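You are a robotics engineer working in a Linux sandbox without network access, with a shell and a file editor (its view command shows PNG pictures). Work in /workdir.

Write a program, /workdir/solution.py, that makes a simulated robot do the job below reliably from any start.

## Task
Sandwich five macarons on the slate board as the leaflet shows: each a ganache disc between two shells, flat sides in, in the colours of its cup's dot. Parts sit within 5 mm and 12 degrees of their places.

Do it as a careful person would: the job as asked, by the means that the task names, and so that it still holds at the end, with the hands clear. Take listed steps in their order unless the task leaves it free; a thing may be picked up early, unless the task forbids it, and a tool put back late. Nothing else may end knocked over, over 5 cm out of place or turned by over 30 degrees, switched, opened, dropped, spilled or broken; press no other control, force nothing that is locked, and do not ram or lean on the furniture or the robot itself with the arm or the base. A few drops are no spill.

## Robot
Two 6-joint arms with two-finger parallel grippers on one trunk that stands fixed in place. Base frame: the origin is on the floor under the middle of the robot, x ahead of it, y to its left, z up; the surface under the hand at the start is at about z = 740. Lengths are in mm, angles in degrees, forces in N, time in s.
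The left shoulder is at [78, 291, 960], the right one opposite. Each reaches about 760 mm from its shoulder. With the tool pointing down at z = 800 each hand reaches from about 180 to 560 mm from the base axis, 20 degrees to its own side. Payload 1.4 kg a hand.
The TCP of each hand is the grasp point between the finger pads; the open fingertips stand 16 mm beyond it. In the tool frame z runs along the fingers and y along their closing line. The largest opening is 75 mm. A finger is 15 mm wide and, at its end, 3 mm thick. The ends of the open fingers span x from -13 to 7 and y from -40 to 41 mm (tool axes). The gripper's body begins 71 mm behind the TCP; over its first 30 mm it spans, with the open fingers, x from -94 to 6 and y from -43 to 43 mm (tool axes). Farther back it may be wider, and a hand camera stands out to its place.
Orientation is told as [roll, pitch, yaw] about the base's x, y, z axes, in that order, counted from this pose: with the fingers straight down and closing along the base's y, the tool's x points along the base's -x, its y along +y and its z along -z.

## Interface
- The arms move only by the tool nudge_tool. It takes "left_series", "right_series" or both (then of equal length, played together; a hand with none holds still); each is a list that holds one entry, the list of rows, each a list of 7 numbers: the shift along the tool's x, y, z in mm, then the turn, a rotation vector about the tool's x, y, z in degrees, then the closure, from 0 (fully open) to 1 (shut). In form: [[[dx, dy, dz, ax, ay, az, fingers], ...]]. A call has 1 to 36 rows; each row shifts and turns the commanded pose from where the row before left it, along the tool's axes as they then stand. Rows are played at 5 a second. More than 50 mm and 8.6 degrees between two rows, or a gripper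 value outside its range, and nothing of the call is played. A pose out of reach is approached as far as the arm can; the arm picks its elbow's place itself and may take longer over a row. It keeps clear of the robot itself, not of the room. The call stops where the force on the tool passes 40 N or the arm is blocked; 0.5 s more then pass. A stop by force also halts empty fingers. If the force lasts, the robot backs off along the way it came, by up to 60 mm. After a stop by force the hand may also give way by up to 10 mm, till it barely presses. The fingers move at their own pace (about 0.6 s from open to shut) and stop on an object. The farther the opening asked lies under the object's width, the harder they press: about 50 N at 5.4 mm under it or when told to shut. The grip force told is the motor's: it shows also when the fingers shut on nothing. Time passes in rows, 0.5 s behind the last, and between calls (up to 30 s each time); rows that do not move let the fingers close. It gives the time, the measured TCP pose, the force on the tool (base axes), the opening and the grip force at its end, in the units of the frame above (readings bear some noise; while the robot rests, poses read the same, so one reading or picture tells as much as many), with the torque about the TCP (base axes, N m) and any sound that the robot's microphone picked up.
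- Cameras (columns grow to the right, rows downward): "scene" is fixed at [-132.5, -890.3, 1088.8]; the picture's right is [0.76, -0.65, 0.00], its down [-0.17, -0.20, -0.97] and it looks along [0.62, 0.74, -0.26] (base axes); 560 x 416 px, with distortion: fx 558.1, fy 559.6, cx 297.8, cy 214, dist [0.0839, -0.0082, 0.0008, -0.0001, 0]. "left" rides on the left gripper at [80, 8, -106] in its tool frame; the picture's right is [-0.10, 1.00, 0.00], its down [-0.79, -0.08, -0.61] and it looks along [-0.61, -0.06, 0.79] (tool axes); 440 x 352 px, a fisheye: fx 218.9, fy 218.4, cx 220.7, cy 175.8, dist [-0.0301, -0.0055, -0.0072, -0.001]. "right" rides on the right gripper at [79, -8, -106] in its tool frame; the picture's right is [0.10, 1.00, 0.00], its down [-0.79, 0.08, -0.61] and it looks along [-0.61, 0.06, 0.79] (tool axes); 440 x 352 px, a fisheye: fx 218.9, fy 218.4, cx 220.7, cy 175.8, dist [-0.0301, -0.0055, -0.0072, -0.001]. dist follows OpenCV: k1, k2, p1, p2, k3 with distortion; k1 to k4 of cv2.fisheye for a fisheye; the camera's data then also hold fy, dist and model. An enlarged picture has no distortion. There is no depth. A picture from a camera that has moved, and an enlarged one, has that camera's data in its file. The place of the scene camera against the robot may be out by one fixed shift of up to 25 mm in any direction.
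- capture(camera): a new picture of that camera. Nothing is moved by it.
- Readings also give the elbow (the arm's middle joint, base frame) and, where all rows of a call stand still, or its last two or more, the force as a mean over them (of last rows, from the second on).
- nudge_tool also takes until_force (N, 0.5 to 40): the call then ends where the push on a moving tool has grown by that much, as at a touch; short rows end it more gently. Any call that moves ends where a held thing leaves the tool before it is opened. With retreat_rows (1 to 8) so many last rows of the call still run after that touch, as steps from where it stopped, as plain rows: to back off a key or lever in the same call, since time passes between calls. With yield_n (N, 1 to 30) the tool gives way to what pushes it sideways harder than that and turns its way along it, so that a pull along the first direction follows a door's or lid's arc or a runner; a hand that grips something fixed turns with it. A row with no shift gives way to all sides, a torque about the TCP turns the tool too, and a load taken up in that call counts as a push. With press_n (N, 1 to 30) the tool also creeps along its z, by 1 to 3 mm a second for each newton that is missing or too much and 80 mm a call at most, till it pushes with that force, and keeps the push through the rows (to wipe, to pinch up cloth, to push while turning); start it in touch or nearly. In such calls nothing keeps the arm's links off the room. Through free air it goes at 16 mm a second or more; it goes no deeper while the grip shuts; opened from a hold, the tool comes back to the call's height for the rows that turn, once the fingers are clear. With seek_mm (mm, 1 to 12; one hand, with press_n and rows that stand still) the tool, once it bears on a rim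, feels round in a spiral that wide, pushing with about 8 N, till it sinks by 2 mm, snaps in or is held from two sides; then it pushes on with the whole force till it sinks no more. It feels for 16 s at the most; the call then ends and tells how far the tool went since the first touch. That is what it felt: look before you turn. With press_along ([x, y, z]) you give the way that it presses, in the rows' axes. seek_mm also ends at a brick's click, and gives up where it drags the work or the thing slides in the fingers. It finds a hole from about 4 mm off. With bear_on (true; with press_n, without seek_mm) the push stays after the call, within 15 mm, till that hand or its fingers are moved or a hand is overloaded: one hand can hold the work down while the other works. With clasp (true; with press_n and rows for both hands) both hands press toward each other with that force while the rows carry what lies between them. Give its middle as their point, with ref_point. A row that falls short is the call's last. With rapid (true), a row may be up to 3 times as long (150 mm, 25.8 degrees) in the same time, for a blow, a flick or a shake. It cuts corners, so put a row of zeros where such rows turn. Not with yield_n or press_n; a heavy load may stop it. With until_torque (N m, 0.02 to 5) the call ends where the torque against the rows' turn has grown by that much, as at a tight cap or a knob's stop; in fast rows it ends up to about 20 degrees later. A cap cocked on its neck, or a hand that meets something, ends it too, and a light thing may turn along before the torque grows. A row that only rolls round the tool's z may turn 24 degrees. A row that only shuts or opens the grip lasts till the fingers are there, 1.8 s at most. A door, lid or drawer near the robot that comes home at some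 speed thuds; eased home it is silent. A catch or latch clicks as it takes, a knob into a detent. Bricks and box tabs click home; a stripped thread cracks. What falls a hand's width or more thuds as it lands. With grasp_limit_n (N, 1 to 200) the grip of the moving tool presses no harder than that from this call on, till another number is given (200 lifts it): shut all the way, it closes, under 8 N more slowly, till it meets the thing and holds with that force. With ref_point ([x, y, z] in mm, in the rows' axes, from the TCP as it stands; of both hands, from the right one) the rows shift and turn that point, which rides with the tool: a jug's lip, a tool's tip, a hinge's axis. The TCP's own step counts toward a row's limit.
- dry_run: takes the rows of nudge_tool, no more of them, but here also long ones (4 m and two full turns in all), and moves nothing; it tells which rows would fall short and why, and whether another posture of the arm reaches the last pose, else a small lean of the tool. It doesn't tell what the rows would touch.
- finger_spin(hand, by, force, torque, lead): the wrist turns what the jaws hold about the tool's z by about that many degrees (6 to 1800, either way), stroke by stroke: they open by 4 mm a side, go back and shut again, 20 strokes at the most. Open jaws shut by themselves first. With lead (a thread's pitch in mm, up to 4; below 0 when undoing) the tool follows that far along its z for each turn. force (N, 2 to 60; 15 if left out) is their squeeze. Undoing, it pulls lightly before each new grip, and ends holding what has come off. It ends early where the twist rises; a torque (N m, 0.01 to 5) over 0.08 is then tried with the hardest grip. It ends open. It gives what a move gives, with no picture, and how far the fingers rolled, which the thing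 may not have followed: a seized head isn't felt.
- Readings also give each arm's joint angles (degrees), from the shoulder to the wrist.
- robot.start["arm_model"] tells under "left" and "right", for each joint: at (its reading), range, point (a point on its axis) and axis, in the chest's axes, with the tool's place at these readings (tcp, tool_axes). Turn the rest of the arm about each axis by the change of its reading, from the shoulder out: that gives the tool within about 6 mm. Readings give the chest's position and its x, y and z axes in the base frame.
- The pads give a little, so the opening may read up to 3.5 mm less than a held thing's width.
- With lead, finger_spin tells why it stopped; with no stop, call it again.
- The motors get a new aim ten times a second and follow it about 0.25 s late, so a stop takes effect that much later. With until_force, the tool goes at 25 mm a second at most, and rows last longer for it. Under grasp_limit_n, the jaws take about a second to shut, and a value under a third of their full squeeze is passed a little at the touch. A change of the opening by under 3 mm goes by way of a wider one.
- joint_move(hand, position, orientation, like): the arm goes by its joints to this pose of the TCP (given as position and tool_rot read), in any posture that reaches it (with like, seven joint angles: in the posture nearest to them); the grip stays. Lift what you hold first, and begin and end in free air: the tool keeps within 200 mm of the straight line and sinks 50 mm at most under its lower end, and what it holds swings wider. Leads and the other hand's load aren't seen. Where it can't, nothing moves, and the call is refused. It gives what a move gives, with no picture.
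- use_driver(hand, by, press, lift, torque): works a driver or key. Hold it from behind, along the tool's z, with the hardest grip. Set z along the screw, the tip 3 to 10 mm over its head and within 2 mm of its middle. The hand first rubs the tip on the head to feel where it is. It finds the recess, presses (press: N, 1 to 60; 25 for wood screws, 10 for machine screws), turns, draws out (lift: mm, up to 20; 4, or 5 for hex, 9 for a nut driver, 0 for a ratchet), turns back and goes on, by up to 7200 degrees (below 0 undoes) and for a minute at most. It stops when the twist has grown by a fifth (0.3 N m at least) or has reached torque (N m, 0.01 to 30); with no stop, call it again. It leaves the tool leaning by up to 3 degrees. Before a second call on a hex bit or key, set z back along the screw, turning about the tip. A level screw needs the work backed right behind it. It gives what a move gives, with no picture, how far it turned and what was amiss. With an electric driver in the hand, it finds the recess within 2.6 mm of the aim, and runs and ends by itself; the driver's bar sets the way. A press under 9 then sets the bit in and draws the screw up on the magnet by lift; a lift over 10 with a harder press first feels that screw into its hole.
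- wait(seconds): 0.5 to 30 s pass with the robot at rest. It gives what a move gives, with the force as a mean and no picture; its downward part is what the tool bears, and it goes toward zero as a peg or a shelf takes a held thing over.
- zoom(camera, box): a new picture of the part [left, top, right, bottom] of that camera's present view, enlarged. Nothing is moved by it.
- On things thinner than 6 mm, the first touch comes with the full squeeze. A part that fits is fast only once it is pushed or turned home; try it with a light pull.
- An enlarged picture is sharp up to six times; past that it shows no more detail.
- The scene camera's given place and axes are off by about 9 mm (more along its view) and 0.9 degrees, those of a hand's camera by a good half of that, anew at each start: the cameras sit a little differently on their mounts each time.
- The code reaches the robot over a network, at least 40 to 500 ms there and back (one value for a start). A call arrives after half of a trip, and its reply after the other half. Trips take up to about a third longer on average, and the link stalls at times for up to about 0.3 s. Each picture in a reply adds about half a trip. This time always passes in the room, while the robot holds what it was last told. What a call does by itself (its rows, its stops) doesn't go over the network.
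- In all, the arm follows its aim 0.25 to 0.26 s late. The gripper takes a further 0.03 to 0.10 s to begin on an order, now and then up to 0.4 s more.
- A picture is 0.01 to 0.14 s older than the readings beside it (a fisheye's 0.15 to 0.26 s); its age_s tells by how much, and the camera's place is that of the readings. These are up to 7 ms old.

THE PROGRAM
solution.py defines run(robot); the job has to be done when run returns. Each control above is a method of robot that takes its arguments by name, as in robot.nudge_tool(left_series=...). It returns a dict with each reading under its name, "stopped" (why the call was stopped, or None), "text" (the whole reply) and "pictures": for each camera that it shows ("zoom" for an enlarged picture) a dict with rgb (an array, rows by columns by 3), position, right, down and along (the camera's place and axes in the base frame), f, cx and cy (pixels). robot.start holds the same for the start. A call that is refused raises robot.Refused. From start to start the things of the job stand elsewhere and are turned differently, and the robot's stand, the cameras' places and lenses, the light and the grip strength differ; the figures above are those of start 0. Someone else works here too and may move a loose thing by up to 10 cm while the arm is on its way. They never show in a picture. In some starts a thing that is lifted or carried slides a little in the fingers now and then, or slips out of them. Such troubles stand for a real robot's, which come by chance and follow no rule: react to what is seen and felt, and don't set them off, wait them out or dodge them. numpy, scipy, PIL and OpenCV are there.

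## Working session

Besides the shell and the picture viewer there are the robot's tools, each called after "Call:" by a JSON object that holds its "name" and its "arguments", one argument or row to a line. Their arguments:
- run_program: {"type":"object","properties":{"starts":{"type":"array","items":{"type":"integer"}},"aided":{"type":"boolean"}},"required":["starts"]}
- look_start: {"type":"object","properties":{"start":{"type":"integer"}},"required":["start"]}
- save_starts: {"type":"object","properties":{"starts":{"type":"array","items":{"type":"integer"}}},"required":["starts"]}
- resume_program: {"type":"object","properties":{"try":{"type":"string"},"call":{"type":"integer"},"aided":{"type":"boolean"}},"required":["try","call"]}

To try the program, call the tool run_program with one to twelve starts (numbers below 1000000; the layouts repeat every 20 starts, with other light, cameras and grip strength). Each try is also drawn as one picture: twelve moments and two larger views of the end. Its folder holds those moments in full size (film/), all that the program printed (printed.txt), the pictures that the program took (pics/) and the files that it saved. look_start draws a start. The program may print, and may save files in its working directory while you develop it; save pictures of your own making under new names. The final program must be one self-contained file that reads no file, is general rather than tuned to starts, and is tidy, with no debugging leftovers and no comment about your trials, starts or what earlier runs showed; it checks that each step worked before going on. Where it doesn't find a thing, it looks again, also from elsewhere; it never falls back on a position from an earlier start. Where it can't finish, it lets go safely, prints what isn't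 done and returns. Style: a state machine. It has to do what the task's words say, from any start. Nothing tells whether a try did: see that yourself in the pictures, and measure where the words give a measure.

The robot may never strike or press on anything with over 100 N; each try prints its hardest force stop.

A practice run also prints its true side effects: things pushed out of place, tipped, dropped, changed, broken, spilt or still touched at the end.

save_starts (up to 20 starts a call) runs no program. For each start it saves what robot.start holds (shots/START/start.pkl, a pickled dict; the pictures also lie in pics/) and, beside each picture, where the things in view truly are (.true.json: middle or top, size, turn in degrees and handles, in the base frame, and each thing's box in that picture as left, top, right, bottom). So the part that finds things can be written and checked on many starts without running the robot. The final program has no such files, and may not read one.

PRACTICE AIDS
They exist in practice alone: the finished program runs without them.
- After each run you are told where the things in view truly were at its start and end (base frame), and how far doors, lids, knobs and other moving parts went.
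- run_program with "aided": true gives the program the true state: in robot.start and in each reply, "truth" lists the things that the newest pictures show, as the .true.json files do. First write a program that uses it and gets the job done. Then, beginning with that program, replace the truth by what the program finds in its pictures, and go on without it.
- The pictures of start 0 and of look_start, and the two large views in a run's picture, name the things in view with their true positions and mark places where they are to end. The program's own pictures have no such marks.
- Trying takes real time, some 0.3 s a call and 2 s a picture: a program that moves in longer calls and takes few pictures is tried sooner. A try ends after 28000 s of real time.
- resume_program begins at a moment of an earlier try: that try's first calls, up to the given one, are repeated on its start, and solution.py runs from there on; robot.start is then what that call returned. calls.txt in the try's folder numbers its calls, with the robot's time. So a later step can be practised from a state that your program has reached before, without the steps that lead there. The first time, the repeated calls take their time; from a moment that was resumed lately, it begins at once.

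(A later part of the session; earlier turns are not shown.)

Call:
{"name": "run_program", "arguments": {
  "starts": [124,133,122,125,131,132,134,135,138,139],
  "aided": true
}}

```text
start 124: the program ran to its end; ended at 695 s after 470 calls; force stops 0; side effects: none; picture: runs/023_start124/film.png
truly, at the start (base frame, mm): slate board middle [379.0, -137.0, 749.0], turned -83.0 degrees; green shell middle [494.0, 132.0, 749.0], turned 90.0 degrees; chocolate ganache disc middle [405.0, -545.0, 748.0], turned -82.0 degrees; green shell middle [492.0, 217.0, 749.0], turned 25.0 degrees; yellow shell middle [293.0, 132.0, 749.0], turned 90.0 degrees; mango ganache disc middle [329.0, -489.0, 748.0], turned -82.0 degrees; yellow shell middle [293.0, 200.0, 749.0], turned -90.0 degrees; purple shell middle [427.0, 132.0, 749.0], turned 90.0 degrees; vanilla ganache disc middle [339.0, -554.0, 748.0], turned -82.0 degrees; purple shell middle [427.0, 200.0, 749.0], turned -90.0 degrees; brown shell middle [561.0, 132.0, 749.0], turned 90.0 degrees; caramel ganache disc middle [462.0, -470.0, 748.0], turned -82.0 degrees; brown shell middle [561.0, 200.0, 749.0], turned -90.0 degrees; blue shell middle [360.0, 132.0, 749.0], turned 90.0 degrees; raspberry ganache disc middle [396.0, -479.0, 748.0], turned -82.0 degrees; blue shell middle [360.0, 200.0, 749.0], turned -90.0 degrees
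truly, at the end (base frame, mm): slate board middle [379.0, -137.0, 749.0], turned -83.0 degrees; green shell middle [374.0, -4.0, 759.0], turned 96.0 degrees; chocolate ganache disc middle [376.0, -3.0, 768.0], turned -3.0 degrees; green shell middle [377.0, -6.0, 778.0], turned 36.0 degrees; yellow shell middle [383.0, -70.0, 759.0], turned 64.0 degrees; mango ganache disc middle [384.0, -71.0, 768.0], turned 20.0 degrees; yellow shell middle [383.0, -71.0, 778.0], turned -100.0 degrees; purple shell middle [392.0, -135.0, 759.0], turned 62.0 degrees; vanilla ganache disc middle [394.0, -133.0, 768.0], turned -12.0 degrees; purple shell middle [391.0, -136.0, 778.0], turned -127.0 degrees; brown shell middle [401.0, -201.0, 759.0], turned 25.0 degrees; caramel ganache disc middle [401.0, -200.0, 768.0], turned -43.0 degrees; brown shell middle [400.0, -202.0, 778.0], turned -162.0 degrees; blue shell middle [409.0, -267.0, 759.0], turned 40.0 degrees; raspberry ganache disc middle [410.0, -267.0, 769.0], turned -48.0 degrees; blue shell middle [410.0, -268.0, 778.0], turned -144.0 degrees

start 133: the program ran to its end; ended at 571 s after 392 calls; force stops 0; side effects: none; picture: runs/023_start133/film.png
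truly, at the start (base frame, mm): slate board middle [339.0, -118.0, 749.0], turned -87.0 degrees; green shell middle [418.0, 216.0, 749.0], turned 86.0 degrees; chocolate ganache disc middle [424.0, -485.0, 748.0], turned -93.0 degrees; green shell middle [422.0, 301.0, 749.0], turned 63.0 degrees; yellow shell middle [218.0, 229.0, 749.0], turned 86.0 degrees; mango ganache disc middle [361.0, -415.0, 748.0], turned -93.0 degrees; yellow shell middle [222.0, 297.0, 749.0], turned -94.0 degrees; purple shell middle [351.0, 221.0, 749.0], turned 86.0 degrees; vanilla ganache disc middle [357.0, -481.0, 748.0], turned -93.0 degrees; purple shell middle [356.0, 288.0, 749.0], turned -94.0 degrees; brown shell middle [485.0, 212.0, 749.0], turned 86.0 degrees; caramel ganache disc middle [494.0, -422.0, 748.0], turned -93.0 degrees; brown shell middle [490.0, 280.0, 749.0], turned -94.0 degrees; blue shell middle [285.0, 225.0, 749.0], turned 86.0 degrees; raspberry ganache disc middle [428.0, -419.0, 748.0], turned -93.0 degrees; blue shell middle [289.0, 293.0, 749.0], turned -94.0 degrees
truly, at the end (base frame, mm): slate board middle [339.0, -118.0, 749.0], turned -87.0 degrees; green shell middle [345.0, 14.0, 759.0], turned 55.0 degrees; chocolate ganache disc middle [345.0, 14.0, 768.0], turned -18.0 degrees; green shell middle [346.0, 14.0, 778.0], turned -28.0 degrees; yellow shell middle [349.0, -52.0, 759.0], turned 74.0 degrees; mango ganache disc middle [348.0, -52.0, 768.0], turned -31.0 degrees; yellow shell middle [347.0, -52.0, 778.0], turned 158.0 degrees; purple shell middle [352.0, -117.0, 759.0], turned 46.0 degrees; vanilla ganache disc middle [354.0, -117.0, 768.0], turned -30.0 degrees; purple shell middle [353.0, -119.0, 778.0], turned -146.0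 degrees; brown shell middle [355.0, -184.0, 759.0], turned 11.0 degrees; caramel ganache disc middle [356.0, -182.0, 768.0], turned -56.0 degrees; brown shell middle [354.0, -182.0, 778.0], turned -149.0 degrees; blue shell middle [359.0, -250.0, 759.0], turned 28.0 degrees; raspberry ganache disc middle [357.0, -249.0, 768.0], turned -66.0 degrees; blue shell middle [358.0, -250.0, 778.0], turned 116.0 degrees

start 122: the program ran to its end; ended at 788 s after 428 calls; force stops 0; side effects: none; picture: runs/023_start122/film.png
truly, at the start (base frame, mm): slate board middle [472.0, -213.0, 749.0], turned -85.0 degrees; green shell middle [522.0, 91.0, 749.0], turned 81.0 degrees; chocolate ganache disc middle [480.0, -574.0, 748.0], turned -91.0 degrees; green shell middle [533.0, 158.0, 749.0], turned -99.0 degrees; yellow shell middle [324.0, 122.0, 749.0], turned 81.0 degrees; mango ganache disc middle [414.0, -507.0, 748.0], turned -91.0 degrees; yellow shell middle [334.0, 189.0, 749.0], turned -99.0 degrees; purple shell middle [456.0, 101.0, 749.0], turned 81.0 degrees; vanilla ganache disc middle [413.0, -573.0, 748.0], turned -91.0 degrees; purple shell middle [467.0, 168.0, 749.0], turned -99.0 degrees; brown shell middle [588.0, 80.0, 749.0], turned 81.0 degrees; caramel ganache disc middle [548.0, -509.0, 748.0], turned -91.0 degrees; brown shell middle [599.0, 147.0, 749.0], turned -99.0 degrees; blue shell middle [390.0, 111.0, 749.0], turned 81.0 degrees; raspberry ganache disc middle [474.0, -489.0, 748.0], turned 115.0 degrees; blue shell middle [400.0, 179.0, 749.0], turned -99.0 degrees
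truly, at the end (base frame, mm): slate board middle [472.0, -213.0, 749.0], turned -85.0 degrees; green shell middle [474.0, -79.0, 759.0], turned 66.0 degrees; chocolate ganache disc middle [474.0, -80.0, 768.0], turned -30.0 degrees; green shell middle [475.0, -81.0, 778.0], turned -124.0 degrees; yellow shell middle [480.0, -146.0, 759.0], turned 43.0 degrees; mango ganache disc middle [479.0, -145.0, 768.0], turned -41.0 degrees; yellow shell middle [479.0, -145.0, 778.0], turned -139.0 degrees; purple shell middle [485.0, -211.0, 759.0], turned 49.0 degrees; vanilla ganache disc middle [487.0, -211.0, 768.0], turned -44.0 degrees; purple shell middle [486.0, -211.0, 778.0], turned -157.0 degrees; brown shell middle [491.0, -277.0, 759.0], turned 18.0 degrees; caramel ganache disc middle [492.0, -277.0, 768.0], turned -65.0 degrees; brown shell middle [491.0, -278.0, 778.0], turned -140.0 degrees; blue shell middle [496.0, -343.0, 759.0], turned 25.0 degrees; raspberry ganache disc middle [497.0, -344.0, 768.0], turned 164.0 degrees; blue shell middle [495.0, -343.0, 778.0], turned -165.0 degrees

start 125: the program ran to its end; ended at 745 s after 413 calls; force stops 0; side effects: none; picture: runs/023_start125/film.png
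truly, at the start (base frame, mm): slate board middle [342.0, -207.0, 749.0], turned -91.0 degrees; green shell middle [483.0, 93.0, 749.0], turned 89.0 degrees; chocolate ganache disc middle [357.0, -599.0, 748.0], turned -84.0 degrees; green shell middle [484.0, 161.0, 749.0], turned -91.0 degrees; yellow shell middle [282.0, 98.0, 749.0], turned 89.0 degrees; mango ganache disc middle [283.0, -541.0, 748.0], turned -84.0 degrees; yellow shell middle [284.0, 166.0, 749.0], turned -91.0 degrees; purple shell middle [416.0, 95.0, 749.0], turned 89.0 degrees; vanilla ganache disc middle [290.0, -606.0, 748.0], turned -84.0 degrees; purple shell middle [417.0, 163.0, 749.0], turned -91.0 degrees; brown shell middle [550.0, 92.0, 749.0], turned 89.0 degrees; caramel ganache disc middle [432.0, -507.0, 748.0], turned -20.0 degrees; brown shell middle [551.0, 160.0, 749.0], turned -91.0 degrees; blue shell middle [349.0, 96.0, 749.0], turned 89.0 degrees; raspberry ganache disc middle [350.0, -533.0, 748.0], turned -84.0 degrees; blue shell middle [350.0, 164.0, 749.0], turned -91.0 degrees
truly, at the end (base frame, mm): slate board middle [342.0, -207.0, 749.0], turned -91.0 degrees; green shell middle [357.0, -75.0, 759.0], turned 93.0 degrees; chocolate ganache disc middle [357.0, -75.0, 768.0], turned 1.0 degrees; green shell middle [358.0, -76.0, 778.0], turned -136.0 degrees; yellow shell middle [356.0, -141.0, 759.0], turned 55.0 degrees; mango ganache disc middle [356.0, -140.0, 768.0], turned 8.0 degrees; yellow shell middle [358.0, -141.0, 778.0], turned -128.0 degrees; purple shell middle [355.0, -208.0, 759.0], turned 59.0 degrees; vanilla ganache disc middle [356.0, -206.0, 768.0], turned -13.0 degrees; purple shell middle [357.0, -207.0, 778.0], turned -127.0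 degrees; brown shell middle [354.0, -273.0, 759.0], turned 22.0 degrees; caramel ganache disc middle [353.0, -274.0, 768.0], turned 15.0 degrees; brown shell middle [355.0, -273.0, 778.0], turned -147.0 degrees; blue shell middle [353.0, -340.0, 759.0], turned 26.0 degrees; raspberry ganache disc middle [354.0, -340.0, 768.0], turned -42.0 degrees; blue shell middle [354.0, -341.0, 778.0], turned -158.0 degrees

start 131: the program ran to its end; ended at 653 s after 449 calls; force stops 0; side effects: none; picture: runs/023_start131/film.png
truly, at the start (base frame, mm): slate board middle [387.0, -198.0, 749.0], turned -78.0 degrees; green shell middle [478.0, 139.0, 749.0], turned 81.0 degrees; chocolate ganache disc middle [468.0, -533.0, 748.0], turned -84.0 degrees; green shell middle [488.0, 207.0, 749.0], turned -99.0 degrees; yellow shell middle [279.0, 171.0, 749.0], turned 81.0 degrees; mango ganache disc middle [377.0, -467.0, 748.0], turned -111.0 degrees; yellow shell middle [275.0, 248.0, 749.0], turned 57.0 degrees; purple shell middle [412.0, 150.0, 749.0], turned 81.0 degrees; vanilla ganache disc middle [403.0, -558.0, 748.0], turned -27.0 degrees; purple shell middle [422.0, 217.0, 749.0], turned -99.0 degrees; brown shell middle [544.0, 129.0, 749.0], turned 81.0 degrees; caramel ganache disc middle [527.0, -460.0, 748.0], turned -84.0 degrees; brown shell middle [555.0, 196.0, 749.0], turned -99.0 degrees; blue shell middle [345.0, 160.0, 749.0], turned 81.0 degrees; raspberry ganache disc middle [461.0, -467.0, 748.0], turned -84.0 degrees; blue shell middle [356.0, 228.0, 749.0], turned -99.0 degrees
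truly, at the end (base frame, mm): slate board middle [387.0, -198.0, 749.0], turned -78.0 degrees; green shell middle [373.0, -67.0, 759.0], turned 53.0 degrees; chocolate ganache disc middle [374.0, -65.0, 768.0], turned -20.0 degrees; green shell middle [375.0, -68.0, 778.0], turned -136.0 degrees; yellow shell middle [386.0, -131.0, 759.0], turned 43.0 degrees; mango ganache disc middle [387.0, -130.0, 768.0], turned -58.0 degrees; yellow shell middle [387.0, -133.0, 778.0], turned 62.0 degrees; purple shell middle [400.0, -196.0, 759.0], turned 47.0 degrees; purple shell middle [399.0, -195.0, 778.0], turned -153.0 degrees; brown shell middle [413.0, -260.0, 759.0], turned -2.0 degrees; caramel ganache disc middle [415.0, -261.0, 768.0], turned -59.0 degrees; brown shell middle [412.0, -261.0, 778.0], turned -129.0 degrees; blue shell middle [427.0, -325.0, 759.0], turned 21.0 degrees; raspberry ganache disc middle [428.0, -325.0, 768.0], turned -65.0 degrees; blue shell middle [427.0, -325.0, 778.0], turned 148.0 degrees; ganache tray middle [464.0, -500.0, 744.0], turned -84.0 degrees

start 132: the program ran to its end; ended at 651 s after 414 calls; force stops 0; side effects: none; picture: runs/023_start132/film.png
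truly, at the start (base frame, mm): slate board middle [367.0, -222.0, 749.0], turned -87.0 degrees; green shell middle [434.0, 97.0, 749.0], turned 91.0 degrees; chocolate ganache disc middle [428.0, -575.0, 748.0], turned -104.0 degrees; green shell middle [433.0, 164.0, 749.0], turned -89.0 degrees; yellow shell middle [234.0, 92.0, 749.0], turned 91.0 degrees; mango ganache disc middle [363.0, -485.0, 748.0], turned -136.0 degrees; yellow shell middle [232.0, 160.0, 749.0], turned -89.0 degrees; purple shell middle [367.0, 95.0, 749.0], turned 91.0 degrees; vanilla ganache disc middle [363.0, -558.0, 748.0], turned -104.0 degrees; purple shell middle [366.0, 163.0, 749.0], turned -89.0 degrees; brown shell middle [501.0, 98.0, 749.0], turned 91.0 degrees; caramel ganache disc middle [512.0, -518.0, 748.0], turned -58.0 degrees; brown shell middle [500.0, 166.0, 749.0], turned -89.0 degrees; blue shell middle [301.0, 93.0, 749.0], turned 91.0 degrees; raspberry ganache disc middle [444.0, -511.0, 748.0], turned -104.0 degrees; blue shell middle [299.0, 161.0, 749.0], turned -89.0 degrees
truly, at the end (base frame, mm): slate board middle [367.0, -222.0, 749.0], turned -87.0 degrees; green shell middle [373.0, -89.0, 759.0], turned 79.0 degrees; chocolate ganache disc middle [373.0, -89.0, 768.0], turned -33.0 degrees; green shell middle [374.0, -89.0, 778.0], turned -120.0 degrees; yellow shell middle [377.0, -155.0, 759.0], turned 110.0 degrees; mango ganache disc middle [377.0, -154.0, 768.0], turned -77.0 degrees; yellow shell middle [378.0, -155.0, 778.0], turned -109.0 degrees; purple shell middle [381.0, -221.0, 759.0], turned 53.0 degrees; vanilla ganache disc middle [382.0, -219.0, 768.0], turned -48.0 degrees; purple shell middle [380.0, -222.0, 778.0],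 turned -132.0 degrees; brown shell middle [384.0, -287.0, 759.0], turned 0.0 degrees; caramel ganache disc middle [384.0, -286.0, 768.0], turned -30.0 degrees; brown shell middle [383.0, -287.0, 778.0], turned -146.0 degrees; blue shell middle [388.0, -353.0, 759.0], turned 21.0 degrees; raspberry ganache disc middle [388.0, -352.0, 768.0], turned -86.0 degrees; blue shell middle [386.0, -353.0, 778.0], turned -163.0 degrees

start 134: the program ran to its end; ended at 880 s after 483 calls; force stops 0; side effects: none; picture: runs/023_start134/film.png
truly, at the start (base frame, mm): slate board middle [451.0, -194.0, 749.0], turned -79.0 degrees; green shell middle [615.0, 77.0, 749.0], turned 91.0 degrees; chocolate ganache disc middle [433.0, -571.0, 748.0], turned 142.0 degrees; green shell middle [614.0, 145.0, 749.0], turned -89.0 degrees; yellow shell middle [415.0, 73.0, 749.0], turned 91.0 degrees; mango ganache disc middle [361.0, -491.0, 748.0], turned -87.0 degrees; yellow shell middle [413.0, 141.0, 749.0], turned -89.0 degrees; purple shell middle [548.0, 75.0, 749.0], turned 91.0 degrees; vanilla ganache disc middle [364.0, -557.0, 748.0], turned -87.0 degrees; purple shell middle [547.0, 143.0, 749.0], turned -89.0 degrees; brown shell middle [682.0, 78.0, 749.0], turned 91.0 degrees; caramel ganache disc middle [495.0, -485.0, 748.0], turned -87.0 degrees; brown shell middle [681.0, 146.0, 749.0], turned -89.0 degrees; blue shell middle [482.0, 74.0, 749.0], turned 91.0 degrees; raspberry ganache disc middle [428.0, -488.0, 748.0], turned -87.0 degrees; blue shell middle [480.0, 142.0, 749.0], turned -89.0 degrees
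truly, at the end (base frame, mm): slate board middle [451.0, -194.0, 749.0], turned -79.0 degrees; green shell middle [439.0, -62.0, 759.0], turned 81.0 degrees; chocolate ganache disc middle [437.0, -63.0, 768.0], turned -131.0 degrees; green shell middle [439.0, -61.0, 778.0], turned -118.0 degrees; yellow shell middle [451.0, -127.0, 759.0], turned 68.0 degrees; mango ganache disc middle [453.0, -126.0, 768.0], turned -27.0 degrees; yellow shell middle [452.0, -128.0, 778.0], turned -111.0 degrees; purple shell middle [464.0, -192.0, 759.0], turned 65.0 degrees; vanilla ganache disc middle [466.0, -190.0, 768.0], turned -28.0 degrees; purple shell middle [465.0, -191.0, 778.0], turned -151.0 degrees; brown shell middle [477.0, -257.0, 759.0], turned 34.0 degrees; caramel ganache disc middle [477.0, -256.0, 768.0], turned -51.0 degrees; brown shell middle [478.0, -257.0, 778.0], turned -120.0 degrees; blue shell middle [490.0, -322.0, 759.0], turned 42.0 degrees; raspberry ganache disc middle [489.0, -321.0, 768.0], turned -60.0 degrees; blue shell middle [490.0, -322.0, 778.0], turned -154.0 degrees

start 135: the program ran to its end; ended at 783 s after 499 calls; force stops 0; side effects: none; picture: runs/023_start135/film.png
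truly, at the start (base frame, mm): slate board middle [474.0, -255.0, 749.0], turned -91.0 degrees; green shell middle [602.0, 44.0, 749.0], turned 92.0 degrees; chocolate ganache disc middle [512.0, -638.0, 748.0], turned -92.0 degrees; green shell middle [600.0, 112.0, 749.0], turned -88.0 degrees; yellow shell middle [402.0, 37.0, 749.0], turned 92.0 degrees; mango ganache disc middle [453.0, -554.0, 748.0], turned 163.0 degrees; yellow shell middle [399.0, 105.0, 749.0], turned -88.0 degrees; purple shell middle [536.0, 42.0, 749.0], turned 92.0 degrees; vanilla ganache disc middle [445.0, -636.0, 748.0], turned -92.0 degrees; purple shell middle [533.0, 110.0, 749.0], turned -88.0 degrees; brown shell middle [669.0, 47.0, 749.0], turned 92.0 degrees; caramel ganache disc middle [581.0, -575.0, 748.0], turned -92.0 degrees; brown shell middle [667.0, 115.0, 749.0], turned -88.0 degrees; blue shell middle [469.0, 39.0, 749.0], turned 92.0 degrees; raspberry ganache disc middle [515.0, -572.0, 748.0], turned -92.0 degrees; blue shell middle [466.0, 107.0, 749.0], turned -88.0 degrees
truly, at the end (base frame, mm): slate board middle [474.0, -255.0, 749.0], turned -91.0 degrees; green shell middle [490.0, -123.0, 759.0], turned 57.0 degrees; chocolate ganache disc middle [492.0, -122.0, 768.0], turned -32.0 degrees; green shell middle [492.0, -122.0, 778.0], turned -102.0 degrees; yellow shell middle [489.0, -189.0, 759.0], turned 61.0 degrees; mango ganache disc middle [489.0, -189.0, 768.0], turned -133.0 degrees; yellow shell middle [490.0, -189.0, 778.0], turned -123.0 degrees; purple shell middle [488.0, -255.0, 759.0], turned 62.0 degrees; vanilla ganache disc middle [490.0, -253.0, 768.0], turned -44.0 degrees; purple shell middle [487.0, -254.0, 778.0],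 turned -145.0 degrees; brown shell middle [486.0, -321.0, 759.0], turned 28.0 degrees; caramel ganache disc middle [486.0, -322.0, 768.0], turned -65.0 degrees; brown shell middle [485.0, -321.0, 778.0], turned -160.0 degrees; blue shell middle [485.0, -387.0, 759.0], turned 36.0 degrees; raspberry ganache disc middle [484.0, -386.0, 768.0], turned -72.0 degrees; blue shell middle [483.0, -389.0, 778.0], turned -146.0 degrees

start 138: the program ran to its end; ended at 638 s after 431 calls; force stops 0; side effects: none; picture: runs/023_start138/film.png
truly, at the start (base frame, mm): slate board middle [338.0, -207.0, 749.0], turned -83.0 degrees; green shell middle [502.0, 94.0, 749.0], turned 83.0 degrees; chocolate ganache disc middle [350.0, -571.0, 748.0], turned -99.0 degrees; green shell middle [511.0, 161.0, 749.0], turned -97.0 degrees; yellow shell middle [303.0, 119.0, 749.0], turned 83.0 degrees; mango ganache disc middle [294.0, -495.0, 748.0], turned -99.0 degrees; yellow shell middle [311.0, 187.0, 749.0], turned -97.0 degrees; purple shell middle [436.0, 102.0, 749.0], turned 83.0 degrees; vanilla ganache disc middle [284.0, -560.0, 748.0], turned -99.0 degrees; purple shell middle [444.0, 170.0, 749.0], turned -97.0 degrees; brown shell middle [569.0, 86.0, 749.0], turned 83.0 degrees; caramel ganache disc middle [427.0, -516.0, 748.0], turned -99.0 degrees; brown shell middle [582.0, 169.0, 749.0], turned 15.0 degrees; blue shell middle [369.0, 111.0, 749.0], turned 83.0 degrees; raspberry ganache disc middle [360.0, -506.0, 748.0], turned -99.0 degrees; blue shell middle [378.0, 178.0, 749.0], turned -97.0 degrees
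truly, at the end (base frame, mm): slate board middle [338.0, -207.0, 749.0], turned -83.0 degrees; green shell middle [335.0, -75.0, 759.0], turned 23.0 degrees; chocolate ganache disc middle [336.0, -74.0, 768.0], turned -19.0 degrees; green shell middle [338.0, -76.0, 778.0], turned -133.0 degrees; yellow shell middle [344.0, -140.0, 759.0], turned 52.0 degrees; mango ganache disc middle [344.0, -139.0, 768.0], turned -32.0 degrees; yellow shell middle [344.0, -141.0, 778.0], turned -130.0 degrees; purple shell middle [352.0, -205.0, 759.0], turned 55.0 degrees; vanilla ganache disc middle [355.0, -203.0, 768.0], turned -34.0 degrees; purple shell middle [352.0, -207.0, 778.0], turned -156.0 degrees; brown shell middle [359.0, -271.0, 759.0], turned 73.0 degrees; caramel ganache disc middle [360.0, -271.0, 768.0], turned -64.0 degrees; brown shell middle [361.0, -271.0, 778.0], turned -5.0 degrees; blue shell middle [367.0, -337.0, 759.0], turned 23.0 degrees; raspberry ganache disc middle [367.0, -337.0, 768.0], turned -72.0 degrees; blue shell middle [368.0, -337.0, 778.0], turned -159.0 degrees

start 139: the program ran to its end; ended at 606 s after 439 calls; force stops 0; side effects: none; picture: runs/023_start139/film.png
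truly, at the start (base frame, mm): slate board middle [378.0, -112.0, 749.0], turned -76.0 degrees; green shell middle [542.0, 206.0, 749.0], turned 90.0 degrees; chocolate ganache disc middle [380.0, -464.0, 748.0], turned -99.0 degrees; green shell middle [542.0, 274.0, 749.0], turned -90.0 degrees; yellow shell middle [341.0, 207.0, 749.0], turned 90.0 degrees; mango ganache disc middle [330.0, -373.0, 748.0], turned 56.0 degrees; yellow shell middle [341.0, 275.0, 749.0], turned -90.0 degrees; purple shell middle [475.0, 206.0, 749.0], turned 90.0 degrees; vanilla ganache disc middle [314.0, -453.0, 748.0], turned -99.0 degrees; purple shell middle [475.0, 274.0, 749.0], turned -90.0 degrees; brown shell middle [609.0, 205.0, 749.0], turned 90.0 degrees; caramel ganache disc middle [457.0, -409.0, 748.0], turned -99.0 degrees; brown shell middle [609.0, 273.0, 749.0], turned -90.0 degrees; blue shell middle [408.0, 206.0, 749.0], turned 90.0 degrees; raspberry ganache disc middle [391.0, -399.0, 748.0], turned -99.0 degrees; blue shell middle [408.0, 274.0, 749.0], turned -90.0 degrees
truly, at the end (base frame, mm): slate board middle [378.0, -112.0, 749.0], turned -76.0 degrees; green shell middle [359.0, 19.0, 759.0], turned 44.0 degrees; chocolate ganache disc middle [360.0, 21.0, 768.0], turned -27.0 degrees; green shell middle [359.0, 20.0, 778.0], turned -130.0 degrees; yellow shell middle [375.0, -45.0, 759.0], turned 61.0 degrees; mango ganache disc middle [375.0, -44.0, 768.0], turned 155.0 degrees; yellow shell middle [376.0, -46.0, 778.0], turned -131.0 degrees; purple shell middle [391.0, -109.0, 759.0], turned 53.0 degrees; vanilla ganache disc middle [392.0, -108.0, 768.0], turned -39.0 degrees; purple shell middle [392.0, -111.0, 778.0], turned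 -137.0 degrees; brown shell middle [407.0, -173.0, 759.0], turned 47.0 degrees; caramel ganache disc middle [408.0, -172.0, 768.0], turned -63.0 degrees; brown shell middle [408.0, -173.0, 778.0], turned -147.0 degrees; blue shell middle [422.0, -237.0, 759.0], turned 37.0 degrees; raspberry ganache disc middle [423.0, -238.0, 768.0], turned -73.0 degrees; blue shell middle [421.0, -238.0, 778.0], turned -156.0 degrees
```

```bash
cd /workdir && ls && ls runs | tail -30 && wc -l src/*.py && cat build.py
```

```text
build.py
cal1.py
cal2.py
cal3.py
cal4.py
cal5.pkl
cal5.py
cal6.py
ds
ds2.py
dsl.py
ev.py
exp1.py
exp_base.py
f15.pkl
harness.py
kin.py
lib.py
log.txt
mont.py
moves.pkl
old
pf.py
pics
pics.py
pn.py
replay.py
runs
score.py
shots
show.py
solution.py
sp.pkl
src
start0
story.py
t1.py
t10.py
t11.py
t12.py
t13.py
t14.py
t15.py
t16.py
t17.py
t18.py
t19.py
t2.py
t20.py
t21.py
t22.py
t23.py
t24.py
t25.py
t26.py
t27.py
t28.py
t29.py
t3.py
t30.py
t31.py
t32.py
t33.py
t34.py
t35.py
t36.py
t37.py
t38.py
t39.py
t4.py
t40.py
t41.py
t42.py
t43.py
t44.py
t45.py
t46.py
t47.py
t48.py
t49.py
t5.py
t50.py
t51.py
t52.py
t53.py
t54.py
t55.py
t56.py
t57.py
t58.py
t59.py
t6.py
t60.py
t61.py
t62.py
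t63.py
t64.py
t65.py
t66.py
t67.py
t68.py
t69.py
t7.py
t8.py
t9.py
tab.py
v
views.pkl
vis.py
x_dry.py
x_fault.py
x_hunt.py
x_lag.py
019_start49
020_start21
020_start22
020_start24
020_start25
020_start27
020_start29
021_start100
021_start101
021_start102
021_start103
021_start104
021_start105
021_start106
021_start107
021_start108
021_start109
021_start110
021_start111
022_start104
023_start122
023_start124
023_start125
023_start131
023_start132
023_start133
023_start134
023_start135
023_start138
023_start139
  116 src/a_head.py
  102 src/b_geom.py
  376 src/c_vision.py
  135 src/d_calib.py
  132 src/e_hand.py
  423 src/f_scene.py
  165 src/g_plan.py
  445 src/h_job.py
 1894 total
import glob,sys
src=''.join(open(f).read() for f in sorted(glob.glob('/workdir/src/*.py')))
if len(sys.argv)>1 and sys.argv[1]=='final':
    src=''.join(l for l in src.splitlines(True) if not l.rstrip().endswith('#dbg'))
else:
    src+=''.join(open(f).read() for f in sys.argv[1:])+open('/workdir/harness.py').read()
compile(src,'solution.py','exec'); open('/workdir/solution.py','w').write(src); print(len(src.splitlines()),'lines')
```

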